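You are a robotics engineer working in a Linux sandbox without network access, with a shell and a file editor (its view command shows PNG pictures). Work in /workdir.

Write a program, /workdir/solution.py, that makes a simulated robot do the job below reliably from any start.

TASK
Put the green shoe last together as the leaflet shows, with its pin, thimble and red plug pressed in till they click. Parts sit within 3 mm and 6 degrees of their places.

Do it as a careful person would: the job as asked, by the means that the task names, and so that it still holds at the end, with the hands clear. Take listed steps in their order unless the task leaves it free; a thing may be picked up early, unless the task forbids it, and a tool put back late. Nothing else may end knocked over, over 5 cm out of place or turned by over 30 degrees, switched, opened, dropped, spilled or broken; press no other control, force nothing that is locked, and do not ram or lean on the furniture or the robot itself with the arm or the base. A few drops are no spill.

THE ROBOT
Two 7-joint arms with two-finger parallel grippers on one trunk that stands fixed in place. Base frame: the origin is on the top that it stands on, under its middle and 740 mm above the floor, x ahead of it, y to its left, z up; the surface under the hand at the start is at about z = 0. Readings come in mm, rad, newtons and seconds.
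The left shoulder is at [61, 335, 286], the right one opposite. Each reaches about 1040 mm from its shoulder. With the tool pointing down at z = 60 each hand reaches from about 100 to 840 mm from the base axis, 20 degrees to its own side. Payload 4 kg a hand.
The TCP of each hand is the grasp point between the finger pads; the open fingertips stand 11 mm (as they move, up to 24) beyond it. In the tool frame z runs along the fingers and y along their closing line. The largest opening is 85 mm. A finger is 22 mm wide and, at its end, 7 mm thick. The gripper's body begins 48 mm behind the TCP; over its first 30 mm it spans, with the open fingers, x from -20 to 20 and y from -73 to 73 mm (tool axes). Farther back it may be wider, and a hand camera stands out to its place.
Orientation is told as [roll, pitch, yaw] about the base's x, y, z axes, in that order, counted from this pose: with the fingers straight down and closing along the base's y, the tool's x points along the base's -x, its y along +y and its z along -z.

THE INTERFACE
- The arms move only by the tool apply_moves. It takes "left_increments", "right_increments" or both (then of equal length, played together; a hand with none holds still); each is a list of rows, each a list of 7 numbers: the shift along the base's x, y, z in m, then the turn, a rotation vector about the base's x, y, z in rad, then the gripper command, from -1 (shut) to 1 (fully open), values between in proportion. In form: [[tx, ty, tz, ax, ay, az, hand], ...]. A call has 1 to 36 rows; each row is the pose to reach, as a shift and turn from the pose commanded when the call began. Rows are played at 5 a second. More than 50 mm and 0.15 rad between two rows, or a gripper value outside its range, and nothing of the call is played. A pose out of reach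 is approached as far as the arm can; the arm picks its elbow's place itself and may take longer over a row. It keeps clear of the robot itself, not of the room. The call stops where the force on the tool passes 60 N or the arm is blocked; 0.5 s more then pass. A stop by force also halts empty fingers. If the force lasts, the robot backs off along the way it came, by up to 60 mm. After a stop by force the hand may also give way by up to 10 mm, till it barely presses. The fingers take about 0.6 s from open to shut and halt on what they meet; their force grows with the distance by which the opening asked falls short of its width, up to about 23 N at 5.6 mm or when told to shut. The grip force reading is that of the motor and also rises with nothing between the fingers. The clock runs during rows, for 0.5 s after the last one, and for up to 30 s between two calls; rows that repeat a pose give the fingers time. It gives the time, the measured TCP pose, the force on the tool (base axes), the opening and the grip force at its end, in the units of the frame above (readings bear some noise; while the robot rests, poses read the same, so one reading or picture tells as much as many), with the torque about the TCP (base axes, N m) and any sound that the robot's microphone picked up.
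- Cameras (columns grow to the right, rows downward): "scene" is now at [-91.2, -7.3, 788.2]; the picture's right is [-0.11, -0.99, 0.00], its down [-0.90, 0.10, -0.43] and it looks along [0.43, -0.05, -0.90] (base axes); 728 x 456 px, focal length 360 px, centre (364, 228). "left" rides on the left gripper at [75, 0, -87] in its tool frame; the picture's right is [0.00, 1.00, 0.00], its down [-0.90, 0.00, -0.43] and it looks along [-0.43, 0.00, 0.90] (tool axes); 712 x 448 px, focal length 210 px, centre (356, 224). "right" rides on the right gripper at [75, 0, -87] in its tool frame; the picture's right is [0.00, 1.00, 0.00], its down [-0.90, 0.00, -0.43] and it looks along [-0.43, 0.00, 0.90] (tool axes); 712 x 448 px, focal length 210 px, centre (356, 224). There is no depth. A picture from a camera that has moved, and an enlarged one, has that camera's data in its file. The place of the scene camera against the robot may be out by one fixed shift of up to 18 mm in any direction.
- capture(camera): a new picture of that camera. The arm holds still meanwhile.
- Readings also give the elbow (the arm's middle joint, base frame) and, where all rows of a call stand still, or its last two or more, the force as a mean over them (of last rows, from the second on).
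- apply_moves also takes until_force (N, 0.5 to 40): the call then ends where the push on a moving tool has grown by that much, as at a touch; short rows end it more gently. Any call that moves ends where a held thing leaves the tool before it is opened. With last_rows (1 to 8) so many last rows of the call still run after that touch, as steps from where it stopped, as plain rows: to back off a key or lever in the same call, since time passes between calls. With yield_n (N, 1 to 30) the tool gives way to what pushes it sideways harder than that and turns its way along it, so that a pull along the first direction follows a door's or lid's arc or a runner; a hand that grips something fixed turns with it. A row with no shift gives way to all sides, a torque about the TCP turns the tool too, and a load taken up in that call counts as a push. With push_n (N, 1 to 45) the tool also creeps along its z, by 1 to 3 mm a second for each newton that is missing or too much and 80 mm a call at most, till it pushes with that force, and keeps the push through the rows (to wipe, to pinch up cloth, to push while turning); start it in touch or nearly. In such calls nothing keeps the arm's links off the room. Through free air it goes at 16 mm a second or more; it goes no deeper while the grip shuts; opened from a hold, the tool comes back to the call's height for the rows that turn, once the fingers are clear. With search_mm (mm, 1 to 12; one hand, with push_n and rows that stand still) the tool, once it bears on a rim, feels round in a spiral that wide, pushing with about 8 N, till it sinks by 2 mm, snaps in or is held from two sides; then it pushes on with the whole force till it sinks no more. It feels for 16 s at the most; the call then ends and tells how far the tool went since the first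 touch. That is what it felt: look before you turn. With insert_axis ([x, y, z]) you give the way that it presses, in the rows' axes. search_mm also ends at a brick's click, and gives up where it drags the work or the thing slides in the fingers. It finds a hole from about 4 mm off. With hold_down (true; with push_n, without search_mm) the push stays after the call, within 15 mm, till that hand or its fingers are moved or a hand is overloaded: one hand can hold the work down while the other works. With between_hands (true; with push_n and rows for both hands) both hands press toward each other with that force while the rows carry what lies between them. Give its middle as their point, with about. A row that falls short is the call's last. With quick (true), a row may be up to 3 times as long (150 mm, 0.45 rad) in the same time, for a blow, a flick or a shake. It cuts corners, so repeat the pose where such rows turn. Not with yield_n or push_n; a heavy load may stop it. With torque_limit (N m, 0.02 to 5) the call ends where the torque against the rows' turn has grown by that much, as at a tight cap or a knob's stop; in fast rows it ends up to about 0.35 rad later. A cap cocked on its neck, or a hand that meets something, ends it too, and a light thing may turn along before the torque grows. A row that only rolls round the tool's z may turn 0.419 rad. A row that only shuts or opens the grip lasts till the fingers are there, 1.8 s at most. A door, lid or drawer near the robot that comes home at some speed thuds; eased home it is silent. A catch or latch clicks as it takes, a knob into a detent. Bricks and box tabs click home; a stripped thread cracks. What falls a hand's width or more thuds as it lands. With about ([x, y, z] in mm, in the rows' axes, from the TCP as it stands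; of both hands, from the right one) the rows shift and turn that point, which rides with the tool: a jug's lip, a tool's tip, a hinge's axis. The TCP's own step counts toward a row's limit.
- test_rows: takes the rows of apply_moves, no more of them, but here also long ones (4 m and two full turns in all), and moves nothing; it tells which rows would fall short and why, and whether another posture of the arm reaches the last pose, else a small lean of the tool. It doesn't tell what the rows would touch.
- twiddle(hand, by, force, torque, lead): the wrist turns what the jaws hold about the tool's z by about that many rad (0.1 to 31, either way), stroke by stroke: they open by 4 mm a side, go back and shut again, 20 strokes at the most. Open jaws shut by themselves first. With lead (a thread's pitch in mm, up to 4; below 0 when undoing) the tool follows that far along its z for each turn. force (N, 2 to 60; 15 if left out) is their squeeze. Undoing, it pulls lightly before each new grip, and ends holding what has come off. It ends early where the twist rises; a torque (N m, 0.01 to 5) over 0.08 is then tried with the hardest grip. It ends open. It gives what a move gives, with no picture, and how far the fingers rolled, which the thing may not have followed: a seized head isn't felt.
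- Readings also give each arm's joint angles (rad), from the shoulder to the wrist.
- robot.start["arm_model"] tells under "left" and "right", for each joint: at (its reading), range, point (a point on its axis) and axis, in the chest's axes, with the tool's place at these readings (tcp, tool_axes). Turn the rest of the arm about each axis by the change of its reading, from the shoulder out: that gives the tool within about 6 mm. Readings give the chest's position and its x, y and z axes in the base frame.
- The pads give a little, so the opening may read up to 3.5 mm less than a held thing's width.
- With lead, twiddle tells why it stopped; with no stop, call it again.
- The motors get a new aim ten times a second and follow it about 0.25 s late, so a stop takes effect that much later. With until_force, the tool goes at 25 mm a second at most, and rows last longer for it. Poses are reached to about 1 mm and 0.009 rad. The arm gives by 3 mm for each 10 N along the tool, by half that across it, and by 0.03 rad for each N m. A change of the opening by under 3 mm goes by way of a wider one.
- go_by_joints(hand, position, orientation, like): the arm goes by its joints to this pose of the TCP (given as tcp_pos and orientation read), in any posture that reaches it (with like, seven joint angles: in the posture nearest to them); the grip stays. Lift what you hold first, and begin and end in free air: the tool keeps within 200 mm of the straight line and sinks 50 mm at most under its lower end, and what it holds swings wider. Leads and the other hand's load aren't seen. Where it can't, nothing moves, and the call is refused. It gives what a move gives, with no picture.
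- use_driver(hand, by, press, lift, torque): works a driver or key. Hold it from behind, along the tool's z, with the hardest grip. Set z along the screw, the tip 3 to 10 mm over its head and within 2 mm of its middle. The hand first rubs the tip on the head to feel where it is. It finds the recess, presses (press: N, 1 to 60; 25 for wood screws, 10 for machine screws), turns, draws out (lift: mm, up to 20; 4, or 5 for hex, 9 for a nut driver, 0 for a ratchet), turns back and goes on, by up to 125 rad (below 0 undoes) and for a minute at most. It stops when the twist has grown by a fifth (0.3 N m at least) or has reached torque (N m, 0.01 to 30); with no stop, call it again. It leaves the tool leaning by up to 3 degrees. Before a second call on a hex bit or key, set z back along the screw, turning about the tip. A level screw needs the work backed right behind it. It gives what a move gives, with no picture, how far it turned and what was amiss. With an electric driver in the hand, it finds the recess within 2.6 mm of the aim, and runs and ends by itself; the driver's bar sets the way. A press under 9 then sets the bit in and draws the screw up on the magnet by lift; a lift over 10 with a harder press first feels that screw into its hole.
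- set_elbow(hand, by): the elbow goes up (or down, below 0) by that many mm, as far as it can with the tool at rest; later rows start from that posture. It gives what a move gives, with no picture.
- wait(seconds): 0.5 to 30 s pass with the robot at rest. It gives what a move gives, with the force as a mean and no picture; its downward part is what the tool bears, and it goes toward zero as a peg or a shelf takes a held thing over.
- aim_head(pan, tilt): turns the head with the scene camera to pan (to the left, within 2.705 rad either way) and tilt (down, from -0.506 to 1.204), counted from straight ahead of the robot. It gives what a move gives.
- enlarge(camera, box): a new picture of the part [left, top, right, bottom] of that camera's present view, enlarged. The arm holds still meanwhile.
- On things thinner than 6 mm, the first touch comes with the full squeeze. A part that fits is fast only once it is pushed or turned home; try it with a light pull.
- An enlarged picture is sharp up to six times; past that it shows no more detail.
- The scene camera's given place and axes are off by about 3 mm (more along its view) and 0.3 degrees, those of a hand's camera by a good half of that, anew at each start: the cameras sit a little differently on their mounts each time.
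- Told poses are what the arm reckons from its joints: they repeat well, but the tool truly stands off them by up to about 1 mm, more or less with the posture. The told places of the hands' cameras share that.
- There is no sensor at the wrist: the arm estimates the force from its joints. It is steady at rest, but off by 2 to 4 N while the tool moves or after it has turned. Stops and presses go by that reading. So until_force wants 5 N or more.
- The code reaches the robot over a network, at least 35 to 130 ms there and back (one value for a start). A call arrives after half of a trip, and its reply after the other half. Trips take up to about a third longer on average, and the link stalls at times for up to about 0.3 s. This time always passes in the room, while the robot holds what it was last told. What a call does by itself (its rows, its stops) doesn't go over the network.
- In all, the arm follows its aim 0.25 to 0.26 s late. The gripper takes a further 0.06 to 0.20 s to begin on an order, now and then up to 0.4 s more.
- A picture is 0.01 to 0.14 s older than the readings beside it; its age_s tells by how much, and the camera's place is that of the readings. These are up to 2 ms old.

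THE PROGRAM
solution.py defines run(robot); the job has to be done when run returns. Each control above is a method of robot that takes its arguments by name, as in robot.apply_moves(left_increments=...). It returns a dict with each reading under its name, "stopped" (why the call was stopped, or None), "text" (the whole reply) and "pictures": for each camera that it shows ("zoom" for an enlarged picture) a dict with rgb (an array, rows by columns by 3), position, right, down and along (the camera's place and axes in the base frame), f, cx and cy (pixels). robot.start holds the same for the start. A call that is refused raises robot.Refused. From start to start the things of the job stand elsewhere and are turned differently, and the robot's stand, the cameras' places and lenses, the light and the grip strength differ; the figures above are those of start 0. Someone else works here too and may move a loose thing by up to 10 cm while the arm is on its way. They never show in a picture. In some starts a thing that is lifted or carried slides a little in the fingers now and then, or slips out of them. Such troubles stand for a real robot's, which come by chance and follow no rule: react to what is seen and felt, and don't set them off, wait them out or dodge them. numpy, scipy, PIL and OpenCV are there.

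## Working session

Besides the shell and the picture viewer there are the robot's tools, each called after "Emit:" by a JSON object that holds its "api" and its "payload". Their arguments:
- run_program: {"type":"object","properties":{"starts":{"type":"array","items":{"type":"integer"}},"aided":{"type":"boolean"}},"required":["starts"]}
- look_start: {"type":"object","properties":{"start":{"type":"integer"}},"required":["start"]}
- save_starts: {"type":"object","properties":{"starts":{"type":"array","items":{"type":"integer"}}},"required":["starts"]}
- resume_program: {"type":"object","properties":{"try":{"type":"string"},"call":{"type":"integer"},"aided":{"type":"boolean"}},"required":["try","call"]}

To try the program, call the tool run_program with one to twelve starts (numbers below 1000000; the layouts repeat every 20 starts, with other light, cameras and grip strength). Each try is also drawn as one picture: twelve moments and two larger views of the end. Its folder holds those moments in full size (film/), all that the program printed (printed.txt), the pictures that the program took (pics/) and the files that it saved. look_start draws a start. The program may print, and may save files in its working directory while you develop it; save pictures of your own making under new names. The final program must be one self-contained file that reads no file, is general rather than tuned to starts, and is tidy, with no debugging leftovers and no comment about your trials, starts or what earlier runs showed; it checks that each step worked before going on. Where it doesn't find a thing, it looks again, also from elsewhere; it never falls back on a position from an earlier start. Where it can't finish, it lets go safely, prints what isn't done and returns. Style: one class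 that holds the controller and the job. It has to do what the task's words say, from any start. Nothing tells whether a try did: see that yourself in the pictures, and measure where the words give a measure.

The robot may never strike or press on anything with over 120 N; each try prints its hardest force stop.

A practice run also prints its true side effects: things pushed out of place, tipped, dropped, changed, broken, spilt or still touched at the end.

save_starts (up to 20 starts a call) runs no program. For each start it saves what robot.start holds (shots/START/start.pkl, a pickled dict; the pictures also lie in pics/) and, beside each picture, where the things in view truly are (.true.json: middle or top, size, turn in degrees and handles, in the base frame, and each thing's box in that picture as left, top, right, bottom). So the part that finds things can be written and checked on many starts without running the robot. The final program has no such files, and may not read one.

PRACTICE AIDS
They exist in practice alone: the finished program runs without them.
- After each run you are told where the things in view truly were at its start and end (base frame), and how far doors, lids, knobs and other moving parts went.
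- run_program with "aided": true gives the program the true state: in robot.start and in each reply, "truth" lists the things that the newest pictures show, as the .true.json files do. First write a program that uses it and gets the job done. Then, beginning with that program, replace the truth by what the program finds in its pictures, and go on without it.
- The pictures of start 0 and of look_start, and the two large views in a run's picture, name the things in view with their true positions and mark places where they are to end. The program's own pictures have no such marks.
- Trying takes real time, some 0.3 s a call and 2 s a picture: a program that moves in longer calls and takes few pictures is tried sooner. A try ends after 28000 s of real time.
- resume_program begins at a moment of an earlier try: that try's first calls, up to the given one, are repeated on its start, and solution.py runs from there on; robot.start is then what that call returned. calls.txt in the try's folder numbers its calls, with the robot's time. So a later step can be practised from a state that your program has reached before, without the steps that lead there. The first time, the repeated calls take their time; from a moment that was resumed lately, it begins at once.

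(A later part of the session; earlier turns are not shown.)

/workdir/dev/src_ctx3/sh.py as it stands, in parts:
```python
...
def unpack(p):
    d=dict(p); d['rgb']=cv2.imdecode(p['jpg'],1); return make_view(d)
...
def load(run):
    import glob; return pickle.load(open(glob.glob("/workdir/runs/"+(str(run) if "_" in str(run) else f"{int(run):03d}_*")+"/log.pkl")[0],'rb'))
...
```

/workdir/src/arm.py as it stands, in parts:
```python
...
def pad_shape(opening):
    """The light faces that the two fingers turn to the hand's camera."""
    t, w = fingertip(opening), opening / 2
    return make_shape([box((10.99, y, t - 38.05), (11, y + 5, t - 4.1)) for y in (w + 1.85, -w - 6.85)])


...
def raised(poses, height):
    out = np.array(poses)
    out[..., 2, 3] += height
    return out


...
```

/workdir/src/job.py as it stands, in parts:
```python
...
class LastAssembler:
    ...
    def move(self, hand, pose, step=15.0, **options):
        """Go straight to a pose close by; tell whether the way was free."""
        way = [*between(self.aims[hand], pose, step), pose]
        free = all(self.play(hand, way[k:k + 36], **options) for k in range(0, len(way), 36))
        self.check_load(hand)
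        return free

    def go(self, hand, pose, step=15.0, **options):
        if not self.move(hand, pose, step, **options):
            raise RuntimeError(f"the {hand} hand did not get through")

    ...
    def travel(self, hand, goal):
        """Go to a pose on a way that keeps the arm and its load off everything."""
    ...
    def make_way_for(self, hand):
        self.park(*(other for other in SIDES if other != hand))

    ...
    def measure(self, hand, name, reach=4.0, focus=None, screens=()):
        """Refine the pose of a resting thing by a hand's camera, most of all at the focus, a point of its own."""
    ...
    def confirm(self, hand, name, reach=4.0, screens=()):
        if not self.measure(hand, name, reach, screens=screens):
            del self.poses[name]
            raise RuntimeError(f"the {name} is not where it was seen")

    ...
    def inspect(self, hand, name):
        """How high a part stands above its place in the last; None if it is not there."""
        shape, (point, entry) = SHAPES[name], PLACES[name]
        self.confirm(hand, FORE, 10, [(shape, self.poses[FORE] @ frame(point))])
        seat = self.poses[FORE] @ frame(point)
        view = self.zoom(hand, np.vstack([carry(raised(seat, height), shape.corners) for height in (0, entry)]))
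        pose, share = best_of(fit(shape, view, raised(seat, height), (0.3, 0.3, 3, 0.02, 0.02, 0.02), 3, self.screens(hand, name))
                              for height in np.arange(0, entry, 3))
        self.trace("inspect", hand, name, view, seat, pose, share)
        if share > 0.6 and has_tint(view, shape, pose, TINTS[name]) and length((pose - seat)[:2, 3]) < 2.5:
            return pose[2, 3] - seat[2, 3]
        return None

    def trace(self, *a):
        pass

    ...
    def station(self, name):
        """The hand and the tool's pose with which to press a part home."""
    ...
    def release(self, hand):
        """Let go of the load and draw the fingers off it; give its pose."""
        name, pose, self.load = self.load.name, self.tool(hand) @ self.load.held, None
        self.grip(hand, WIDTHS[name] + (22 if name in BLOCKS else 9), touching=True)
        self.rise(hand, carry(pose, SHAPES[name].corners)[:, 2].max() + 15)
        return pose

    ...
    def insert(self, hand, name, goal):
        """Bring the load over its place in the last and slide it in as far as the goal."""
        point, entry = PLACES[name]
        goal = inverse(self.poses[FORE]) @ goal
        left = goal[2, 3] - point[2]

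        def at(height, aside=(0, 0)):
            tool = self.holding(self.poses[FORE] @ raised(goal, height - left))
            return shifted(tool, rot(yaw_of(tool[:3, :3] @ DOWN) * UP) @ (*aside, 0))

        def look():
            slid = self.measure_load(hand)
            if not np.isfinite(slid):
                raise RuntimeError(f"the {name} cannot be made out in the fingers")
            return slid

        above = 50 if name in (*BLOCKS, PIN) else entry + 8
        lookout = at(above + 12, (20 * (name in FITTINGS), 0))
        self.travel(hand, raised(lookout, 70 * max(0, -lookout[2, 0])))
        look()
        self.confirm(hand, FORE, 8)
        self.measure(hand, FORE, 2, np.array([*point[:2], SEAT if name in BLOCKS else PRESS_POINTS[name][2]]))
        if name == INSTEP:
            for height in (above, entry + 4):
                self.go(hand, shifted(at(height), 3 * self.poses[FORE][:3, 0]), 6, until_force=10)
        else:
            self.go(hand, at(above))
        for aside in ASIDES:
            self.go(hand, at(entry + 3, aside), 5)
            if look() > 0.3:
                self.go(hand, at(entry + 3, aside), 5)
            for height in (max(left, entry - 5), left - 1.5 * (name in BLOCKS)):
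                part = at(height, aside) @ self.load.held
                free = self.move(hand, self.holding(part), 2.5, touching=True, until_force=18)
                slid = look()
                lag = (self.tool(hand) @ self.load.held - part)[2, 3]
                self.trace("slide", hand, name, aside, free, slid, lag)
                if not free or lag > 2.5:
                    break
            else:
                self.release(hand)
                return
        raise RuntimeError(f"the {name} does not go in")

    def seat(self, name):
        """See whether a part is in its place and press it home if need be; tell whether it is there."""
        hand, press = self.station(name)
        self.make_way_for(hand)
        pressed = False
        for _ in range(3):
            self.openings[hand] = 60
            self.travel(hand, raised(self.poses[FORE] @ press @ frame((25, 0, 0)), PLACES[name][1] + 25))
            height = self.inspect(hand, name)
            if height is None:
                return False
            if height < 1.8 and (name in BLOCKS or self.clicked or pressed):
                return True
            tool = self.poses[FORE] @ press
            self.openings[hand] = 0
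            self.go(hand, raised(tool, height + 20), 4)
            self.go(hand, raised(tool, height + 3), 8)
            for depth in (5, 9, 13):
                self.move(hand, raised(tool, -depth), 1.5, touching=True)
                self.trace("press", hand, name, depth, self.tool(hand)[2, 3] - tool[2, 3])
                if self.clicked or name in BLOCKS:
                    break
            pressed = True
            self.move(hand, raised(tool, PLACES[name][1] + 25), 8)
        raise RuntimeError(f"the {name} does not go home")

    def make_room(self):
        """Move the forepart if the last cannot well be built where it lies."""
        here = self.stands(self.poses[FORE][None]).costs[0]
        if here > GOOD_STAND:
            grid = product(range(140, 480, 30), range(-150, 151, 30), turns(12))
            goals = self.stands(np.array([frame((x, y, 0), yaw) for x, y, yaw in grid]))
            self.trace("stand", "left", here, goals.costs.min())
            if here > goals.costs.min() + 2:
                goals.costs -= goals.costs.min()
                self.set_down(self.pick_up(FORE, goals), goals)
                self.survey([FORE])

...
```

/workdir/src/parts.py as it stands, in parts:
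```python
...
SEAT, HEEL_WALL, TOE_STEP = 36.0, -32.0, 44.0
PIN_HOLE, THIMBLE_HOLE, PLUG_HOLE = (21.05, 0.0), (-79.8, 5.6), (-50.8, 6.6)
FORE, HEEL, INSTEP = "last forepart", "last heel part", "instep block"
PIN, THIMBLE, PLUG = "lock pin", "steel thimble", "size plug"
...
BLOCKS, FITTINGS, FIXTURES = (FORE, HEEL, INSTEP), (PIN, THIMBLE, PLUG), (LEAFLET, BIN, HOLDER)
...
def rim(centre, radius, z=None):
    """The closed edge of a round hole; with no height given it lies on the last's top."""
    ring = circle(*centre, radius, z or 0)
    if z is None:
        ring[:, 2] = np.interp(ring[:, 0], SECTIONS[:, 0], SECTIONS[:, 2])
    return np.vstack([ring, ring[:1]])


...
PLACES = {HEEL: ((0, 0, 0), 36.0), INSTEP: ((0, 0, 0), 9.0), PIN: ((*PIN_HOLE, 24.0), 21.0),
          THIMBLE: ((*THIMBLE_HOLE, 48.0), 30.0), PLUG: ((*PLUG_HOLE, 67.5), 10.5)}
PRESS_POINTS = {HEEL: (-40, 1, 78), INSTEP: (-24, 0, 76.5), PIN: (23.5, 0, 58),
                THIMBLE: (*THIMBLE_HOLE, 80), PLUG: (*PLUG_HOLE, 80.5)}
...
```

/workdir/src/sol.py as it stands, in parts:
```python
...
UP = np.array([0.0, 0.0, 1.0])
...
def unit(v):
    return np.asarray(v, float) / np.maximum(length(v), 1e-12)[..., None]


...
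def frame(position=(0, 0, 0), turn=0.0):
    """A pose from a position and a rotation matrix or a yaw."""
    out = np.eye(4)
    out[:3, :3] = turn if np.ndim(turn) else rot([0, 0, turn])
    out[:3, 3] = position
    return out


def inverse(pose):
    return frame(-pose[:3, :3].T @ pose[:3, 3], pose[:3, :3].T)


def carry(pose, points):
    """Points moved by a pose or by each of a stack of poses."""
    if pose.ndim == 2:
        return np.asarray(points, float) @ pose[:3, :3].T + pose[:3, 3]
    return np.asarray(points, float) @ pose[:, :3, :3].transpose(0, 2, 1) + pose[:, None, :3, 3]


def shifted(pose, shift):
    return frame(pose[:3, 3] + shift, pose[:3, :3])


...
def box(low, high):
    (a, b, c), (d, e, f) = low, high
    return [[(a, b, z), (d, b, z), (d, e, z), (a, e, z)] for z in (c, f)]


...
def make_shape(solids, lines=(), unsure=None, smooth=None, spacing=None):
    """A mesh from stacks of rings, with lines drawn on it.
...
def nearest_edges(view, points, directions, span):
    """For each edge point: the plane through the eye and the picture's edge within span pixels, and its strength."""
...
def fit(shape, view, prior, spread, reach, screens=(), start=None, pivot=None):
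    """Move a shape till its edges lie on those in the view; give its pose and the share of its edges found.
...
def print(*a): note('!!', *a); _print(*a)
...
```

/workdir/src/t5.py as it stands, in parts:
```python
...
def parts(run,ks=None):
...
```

View /tmp/s.png

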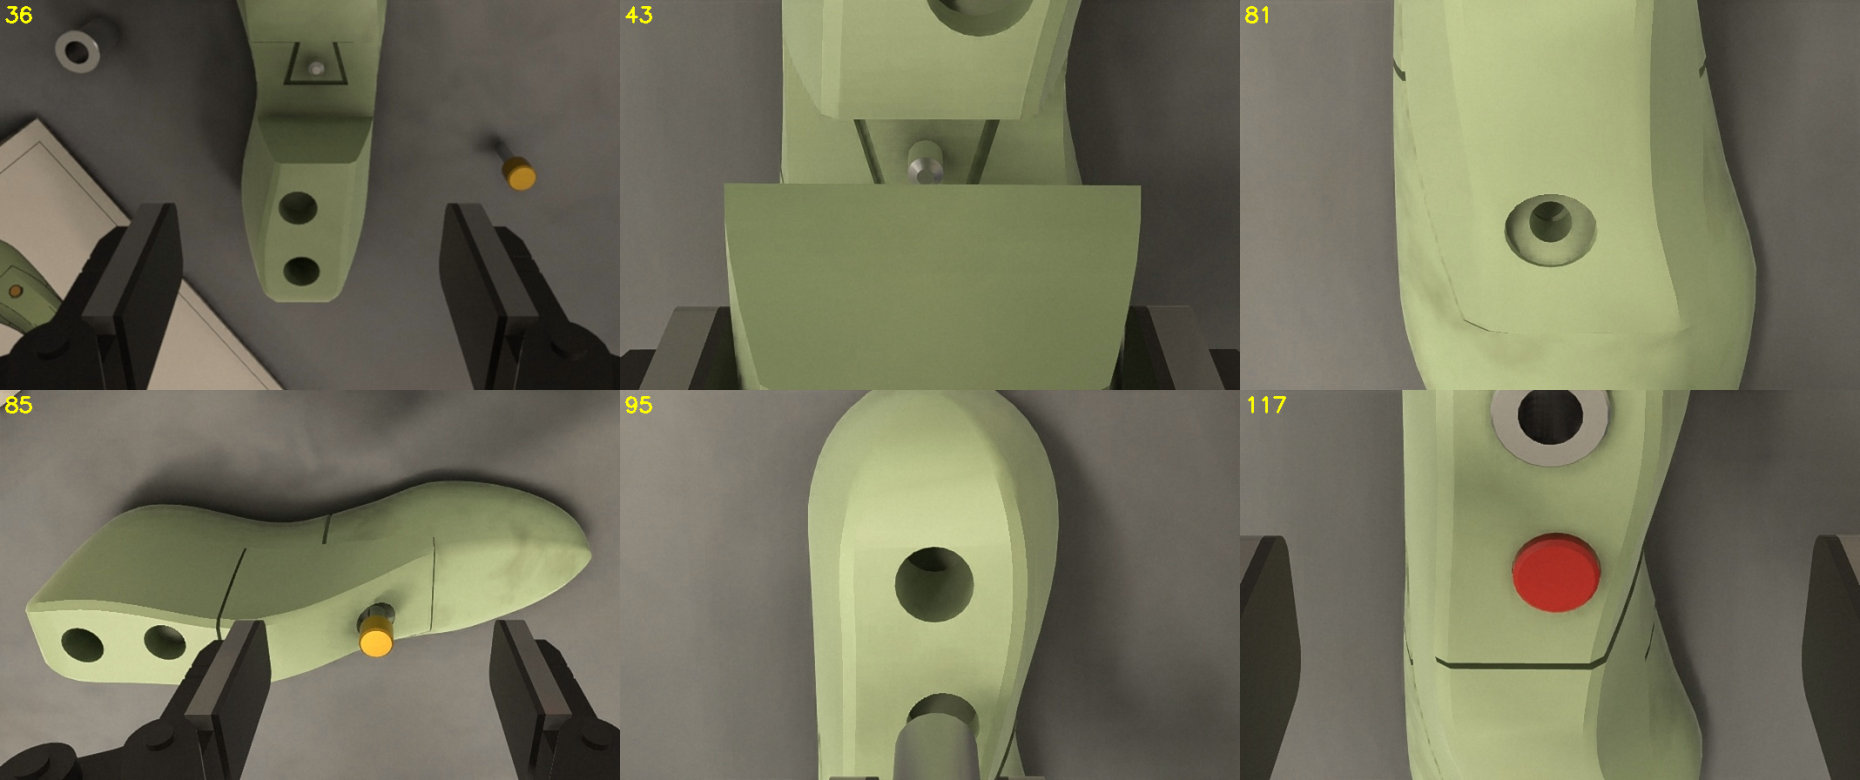

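```bash
cd /workdir/src; python3 - <<'E'
from sh import *
import builtins; print=builtins.print
L=load('012_start40')
for k in (81,72,39,41):
    l=L[k]; v=unpack(l['pic']); res=[]
    T,_=fit(make_shape([box((20,0,-60),(21,1,-59))],[rim(PIN_HOLE,7.7)]),v,l['T'],(2,2,.01,1e-4,1e-4,1e-4),2)
    for z in np.arange(42,51,.5):
        for r in (3.2,3.4,3.6,3.8,4.0):
            S=make_shape([box((20,0,z-1.02),(20.02,.02,z-1))],[rim(PIN_HOLE,r,z)]); 
            p=carry(T,rim(PIN_HOLE,r,z)); d=unit(np.diff(p,axis=0)); p=p[:-1]
            pl,st=nearest_edges(v,p,d,3); m=np.sum(pl*(p-v.eye),1); res.append((np.sum(st*np.exp(-(m/.15)**2)).round(1),z,r))
    print(k,carry(inverse(T),v.eye).round(),[tuple(map(float,x)) for x in sorted(res)[-3:]])
E
python3 - <<'E'
a=open('/workdir/src/arm.py').read()
a=a.replace("t - 38.05), (11, y + 5, t - 4.1))","t - 36.95), (11, y + 5, t - 3))")
open('/workdir/src/arm.py','w').write(a)
j=open('/workdir/src/job.py').read()
old=j[j.index('            for height in (max(left, entry - 5), left - 1.5'):j.index('    def make_room(')]
new='''            for height in (max(left, entry - 5), left - 1.5 * (name in BLOCKS)):
                free = self.move(hand, at(height, aside), 2.5, touching=True, until_force=18)
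                slid = look()
                lag = (self.tool(hand) @ self.load.held)[2, 3] - point[2] - max(height, 0)
                self.trace("slide", hand, name, aside, free, slid, lag)
                if not free or lag > 2.5:
                    break
            else:
                self.release(hand)
                return
        raise RuntimeError(f"the {name} does not go in")

    def seat(self, name):
        """See whether a part is in its place and press it home if need be; tell whether it is there."""
        hand, press = self.station(name)
        self.make_way_for(hand)
        entry, home = PLACES[name][1], self.clicked
        for _ in range(3):
            self.openings[hand] = 60
            self.travel(hand, raised(self.poses[FORE] @ press @ frame((25, 0, 0)), entry + 25))
            height = self.inspect(hand, name)
            if height is None:
                return False
            if (home and height < 3) or (name in BLOCKS and height < 2):
                return True
            tool = self.poses[FORE] @ press
            self.openings[hand] = 0
            self.go(hand, raised(tool, height + 20), 4)
            self.go(hand, raised(tool, height + 3), 8)
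            for depth in (5, 9, 13):
                self.move(hand, raised(tool, -depth), 1.5, touching=True)
                home = self.clicked if name in FITTINGS and depth < 13 else (self.tool(hand) - tool)[2, 3] < 1.5
                self.trace("press", hand, name, depth, self.tool(hand)[2, 3] - tool[2, 3])
                if home:
                    break
            self.move(hand, raised(tool, entry + 25), 8)
        raise RuntimeError(f"the {name} does not go home")

'''
j=j.replace(old,new)
j=j.replace('''        self.confirm(hand, FORE, 10, [(shape, self.poses[FORE] @ frame(point))])
''','''        screens = [(shape, self.poses[FORE] @ frame(point + UP * height)) for height in (0, entry / 2)]
        self.confirm(hand, FORE, 10, screens)
        if name in FITTINGS:
            self.measure(hand, FORE, 2, MOUTHS[name], screens)
''')
j=j.replace('''        self.measure(hand, FORE, 2, np.array([*point[:2], SEAT if name in BLOCKS else PRESS_POINTS[name][2]]))
''','''        self.measure(hand, FORE, 2, MOUTHS[name])
''')
j=j.replace('''        goal = inverse(self.poses[FORE]) @ goal
        left =''','''        goal = shifted(inverse(self.poses[FORE]) @ goal, (-0.7 * (name == HEEL), 0, 0))
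        left =''')
open('/workdir/src/job.py','w').write(j)
p=open('/workdir/src/parts.py').read()
p=p.replace("PRESS_POINTS = {","MOUTHS = {HEEL: (-5, 0, SEAT), INSTEP: (-9, 0, SEAT), PIN: (*PIN_HOLE, 53),\n          THIMBLE: (*THIMBLE_HOLE, 78), PLUG: (*PLUG_HOLE, 78)}\nPRESS_POINTS = {")
open('/workdir/src/parts.py','w').write(p)
E
```

```text
81 [-36.  -2. 226.] [(12.9, 48.5, 3.6), (16.9, 47.5, 3.6), (23.3, 48.0, 3.6)]
72 [-124.   -1.  221.] [(8.2, 48.0, 3.6), (8.4, 47.5, 3.8), (9.0, 48.5, 3.2)]
39 [-84.   2. 203.] [(8.1, 47.5, 3.8), (10.0, 48.5, 3.2), (10.7, 48.0, 3.4)]
41 [-84.  -1. 149.] [(4.3, 47.5, 3.2), (4.4, 48.0, 3.6), (5.2, 47.5, 4.0)]
```

```bash
cd /workdir/src; wc -l *.py; cat mk.sh; cat parts.py
```

```text
   163 arm.py
    50 dbg.py
   348 geo.py
   682 job.py
    14 off.py
    40 padfit.py
   131 parts.py
    28 plan0.py
    32 prof.py
    25 sh.py
  1370 sol.py
    17 t2.py
    20 t3.py
    11 t4.py
    16 t5.py
    23 t_scan.py
    22 x1.py
  2992 total
#!/bin/sh
# mk.sh [final]
cd /workdir/src
if [ "$1" = final ]; then cat geo.py parts.py arm.py job.py > ../solution.py; else cat geo.py parts.py arm.py job.py dbg.py > ../solution.py; fi
cat geo.py parts.py arm.py job.py dbg.py > /workdir/src/sol.py

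# ---------------------------------------------------------------- the things of the job

# The three green parts share one frame: x from the joint toward the toe, y from the dovetail's middle, z from the sole.
# Each row is a cross-section of the whole last: x, middle y, height and eight half-widths from the sole up.
SECTIONS = np.array([
    [-109.0, 5.2, 48.0, 3.3, 5.3, 6.6, 6.5, 5.5, 5.0, 4.5, 4.1],
    [-107.5, 5.6, 57.6, 8.3, 10.3, 11.7, 11.4, 10.1, 8.8, 7.1, 6.3],
    [-104.0, 5.6, 67.4, 14.5, 16.1, 17.7, 17.4, 15.9, 13.5, 10.4, 9.5],
    [-98.0, 5.6, 74.5, 20.6, 21.9, 23.6, 23.2, 21.8, 18.4, 13.7, 11.9],
    [-90.0, 5.5, 78.0, 24.6, 26.0, 28.1, 27.5, 26.0, 21.9, 16.4, 13.9],
    [-78.0, 5.5, 78.1, 26.5, 28.2, 30.3, 29.9, 28.2, 23.8, 17.6, 14.7],
    [-64.0, 4.7, 78.0, 26.1, 27.6, 29.8, 29.5, 27.7, 23.4, 17.1, 14.3],
    [-48.0, 2.3, 78.0, 24.5, 25.9, 28.0, 27.6, 26.0, 21.8, 15.7, 13.1],
    [-32.0, 0.2, 78.0, 23.1, 24.4, 26.4, 26.0, 24.5, 20.4, 14.6, 12.1],
    [-22.0, -0.5, 75.3, 23.0, 24.3, 26.2, 25.9, 24.1, 20.2, 14.5, 14.1],
    [-11.0, -0.3, 70.9, 24.0, 25.4, 27.5, 26.8, 24.6, 20.6, 14.7, 14.0],
    [0.0, 0.5, 65.0, 25.5, 27.4, 29.5, 28.3, 25.4, 20.8, 15.1, 14.0],
    [11.0, 1.6, 58.9, 27.7, 29.9, 31.8, 29.8, 25.5, 20.6, 15.2, 14.2],
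    [22.0, 3.0, 52.6, 29.5, 32.0, 33.7, 30.6, 25.0, 20.5, 16.1, 15.0],
    [33.0, 5.0, 46.9, 31.7, 34.6, 36.2, 31.9, 24.5, 20.7, 18.0, 16.4],
    [44.0, 6.6, 42.2, 33.5, 36.5, 37.8, 32.2, 22.9, 20.7, 18.8, 16.2],
    [56.0, 6.9, 39.5, 34.0, 36.7, 37.7, 31.7, 21.2, 19.3, 17.5, 14.3],
    [70.0, 7.8, 34.6, 32.9, 35.5, 35.6, 30.3, 17.1, 14.6, 12.2, 9.0],
    [84.0, 9.1, 30.6, 28.9, 31.4, 31.7, 27.3, 13.7, 10.9, 8.2, 5.2],
    [96.0, 10.3, 29.0, 22.8, 25.4, 26.8, 23.2, 12.7, 10.2, 7.5, 4.6],
    [105.0, 11.4, 27.4, 16.5, 19.3, 21.1, 18.8, 11.7, 9.1, 6.5, 3.7],
    [112.0, 12.2, 24.2, 10.0, 12.2, 14.0, 13.7, 8.5, 7.0, 5.1, 2.8],
    [116.0, 12.7, 20.8, 5.2, 6.8, 8.1, 8.6, 5.7, 4.9, 3.9, 2.3],
    [118.0, 13.1, 18.9, 0.5, 1.6, 2.6, 3.1, 2.5, 2.2, 2.0, 1.4],
])
SEAT, HEEL_WALL, TOE_STEP = 36.0, -32.0, 44.0
PIN_HOLE, THIMBLE_HOLE, PLUG_HOLE = (21.05, 0.0), (-79.8, 5.6), (-50.8, 6.6)
FORE, HEEL, INSTEP = "last forepart", "last heel part", "instep block"
PIN, THIMBLE, PLUG = "lock pin", "steel thimble", "size plug"
LEAFLET, BIN, HOLDER = "leaflet", "parts bin", "fittings holder"
BLOCKS, FITTINGS, FIXTURES = (FORE, HEEL, INSTEP), (PIN, THIMBLE, PLUG), (LEAFLET, BIN, HOLDER)


def loft(back, front, low=0.0, high=np.inf, ends=(0.0, 0.0)):
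    """The rings of the last between two sections and two heights; ends shifts the first and the last ring."""
    rings = []
    for x, y, top, *widths in SECTIONS[(SECTIONS[:, 0] >= back) & (SECTIONS[:, 0] <= front)]:
        k = min(1.0, top / 42)
        levels = np.array([0, 3 * k, 12 * k, 24 * k, SEAT * k, (SEAT * k + top - 2 * k) / 2, top - 2 * k, top])
        z = np.clip(levels, low, high)
        w = np.interp(z, levels, widths)
        x += ends[0] * (x == back) + ends[1] * (x == front)
        rings.append(np.c_[np.full(16, x), np.r_[y - w, y + w[::-1]], np.r_[z, z[::-1]]])
    return rings


def rim(centre, radius, z=None):
    """The closed edge of a round hole; with no height given it lies on the last's top."""
    ring = circle(*centre, radius, z or 0)
    if z is None:
        ring[:, 2] = np.interp(ring[:, 0], SECTIONS[:, 0], SECTIONS[:, 2])
    return np.vstack([ring, ring[:1]])


def dovetail(z, inset):
    return [(0.5, inset - 7.95, z), (inset - 18, inset - 13, z), (inset - 18, 13 - inset, z), (0.5, 7.95 - inset, z)]


def rounded(points):
    return (points[:, 0] > 46) | (points[:, 0] < -90)


FORE_BODY = loft(0, TOE_STEP, high=SEAT, ends=(0, 0.43)) + loft(TOE_STEP, 200, ends=(0.43, 0))
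HEEL_BACK = loft(-200, HEEL_WALL, ends=(0, -0.2))
DOWEL = turned([(3, SEAT), (3, 43.3), (1.5, 45)], (-8.95, 0), 12)
HEEL_HOLES = [rim(THIMBLE_HOLE, 7.2), rim(PLUG_HOLE, 7.2)]
SLOT = [(-0.15, -8.4, 0), (-0.15, -8.4, SEAT), (-18.1, -13.4, SEAT),
        (-18.1, 13.4, SEAT), (-0.15, 8.4, SEAT), (-0.15, 8.4, 0)]
SHAPES = {
    FORE: make_shape([FORE_BODY, [dovetail(0, 0), dovetail(33.5, 0), dovetail(SEAT, 1.85)], DOWEL],
                     [rim(PIN_HOLE, 3.2, SEAT)], lambda p: (abs(p[:, 0]) < 0.6) & (abs(p[:, 1]) < 5.5), rounded, 2.5),
    HEEL: make_shape([HEEL_BACK + loft(HEEL_WALL, 0, high=SEAT, ends=(-0.2, -0.15))], HEEL_HOLES + [SLOT],
                     lambda p: (p[:, 0] > -1) & (abs(p[:, 1]) < 8.3), rounded, 2.5),
    INSTEP: make_shape([loft(HEEL_WALL, TOE_STEP, low=SEAT, ends=(0, 0.15))], [rim(PIN_HOLE, 7.7)], spacing=2.5),
    PIN: make_shape([turned([(2.35, 0), (3, 0.65), (3, 24), (6.5, 24), (6.5, 33), (5.75, 33.9)])], spacing=1.5),
    THIMBLE: make_shape([turned([(6, 0), (7, 0.95), (7, 30), (9.05, 30), (8.7, 31.95)])], [rim((0, 0), 4.9, 31.95)],
                        spacing=1.5),
    PLUG: make_shape([turned([(6.1, 0), (7, 0.95), (7, 12.1), (6.25, 13)])], spacing=1.5),
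    LEAFLET: make_shape([[[(0, y, 1), (1.5, y, 0), (154.5, y, 264), (153, y, 265)] for y in (-210, 210)]], spacing=6),
    BIN: make_shape([box((-117.5, -75, 0), (117.5, 75, 125))], spacing=6),
    HOLDER: make_shape([box((-66, -24, 0), (66, 24, 16))], [rim((0, 0), 7.5, 16)], spacing=3),
}
# The last as it looks with one, two and all three of its blocks in place.
STAGES = [
    SHAPES[FORE],
    make_shape([HEEL_BACK + loft(HEEL_WALL, -1, high=SEAT, ends=(-0.2, 0)) + FORE_BODY, DOWEL],
               HEEL_HOLES + [SLOT, rim(PIN_HOLE, 3.2, SEAT)], None, rounded, 2.5),
    make_shape([loft(-200, 200)], HEEL_HOLES + [rim(PIN_HOLE, 7.7)], None, rounded, 2.5),
]
# Each part's place in the last's frame, and how far above that it begins to enter.
PLACES = {HEEL: ((0, 0, 0), 36.0), INSTEP: ((0, 0, 0), 9.0), PIN: ((*PIN_HOLE, 24.0), 21.0),
          THIMBLE: ((*THIMBLE_HOLE, 48.0), 30.0), PLUG: ((*PLUG_HOLE, 67.5), 10.5)}
MOUTHS = {HEEL: (-5, 0, SEAT), INSTEP: (-9, 0, SEAT), PIN: (*PIN_HOLE, 53),
          THIMBLE: (*THIMBLE_HOLE, 78), PLUG: (*PLUG_HOLE, 78)}
PRESS_POINTS = {HEEL: (-40, 1, 78), INSTEP: (-24, 0, 76.5), PIN: (23.5, 0, 58),
                THIMBLE: (*THIMBLE_HOLE, 80), PLUG: (*PLUG_HOLE, 80.5)}
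WIDTHS = {FORE: 75.5, HEEL: 58.5, INSTEP: 48.5, PIN: 13.0, THIMBLE: 18.0, PLUG: 14.0}
# Red and blue against green, as logarithms counted from the table's, and how far from that a pixel may be.
TINTS = {**dict.fromkeys(BLOCKS, (-0.08, -0.29, 0.14)), PIN: (0.27, -1.0, 0.5), THIMBLE: (0, 0, 0.17),
         PLUG: (1.15, -0.15, 0.55), LEAFLET: (0.05, -0.06, 0.12), BIN: (-0.45, 0.6, 0.3), HOLDER: (0, 0, 0.12)}
# The leaflet's stand, and the walls of the corner in which the bin stands.
BEHIND_LEAFLET = make_shape([[[(0, y, 0), (193, y, 0), (193, y, 265), (153, y, 265)] for y in (-210, 210)]], spacing=10)
WALLS = make_shape([box((140, -250, 0), (141, 1200, 700)), box((-700, -251, 0), (140, -250, 700))], spacing=20)


def resting(shape, pose, level=0.0, sight=UP):
    """The pose moved along the line of sight till the shape rests on that level."""
    return shifted(pose, (level - carry(pose, shape.corners)[:, 2].min()) * sight / sight[2])


def slack_for(shape):
    """The step in which places are tried for a shape."""
    return float(np.clip(shape.radius / 12, 1.5, 6))


def rests(name, shape, fallen):
    """The poses in which a thing stands, or lies fallen, with its middle over the origin."""
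    yaws = wrap(turns(int(np.pi * shape.radius / slack_for(shape))))
    if name not in FITTINGS:
        ways = [(yaw, 0) for yaw in yaws if not fallen and abs(yaw) < {LEAFLET: 0.65, BIN: 1.6, HOLDER: 1.6}.get(name, 4)]
    elif fallen:
        ways = [(yaw, np.radians({PIN: 83, THIMBLE: 86, PLUG: 90}[name])) for yaw in yaws] + [(0, np.pi)] * (name != PLUG)
    else:
        ways = [(0, 0)]
    return [resting(shape, frame(turn=rot(yaw * UP) @ rot([0, pitch, 0])) @ frame(-shape.middle)) for yaw, pitch in ways]
```

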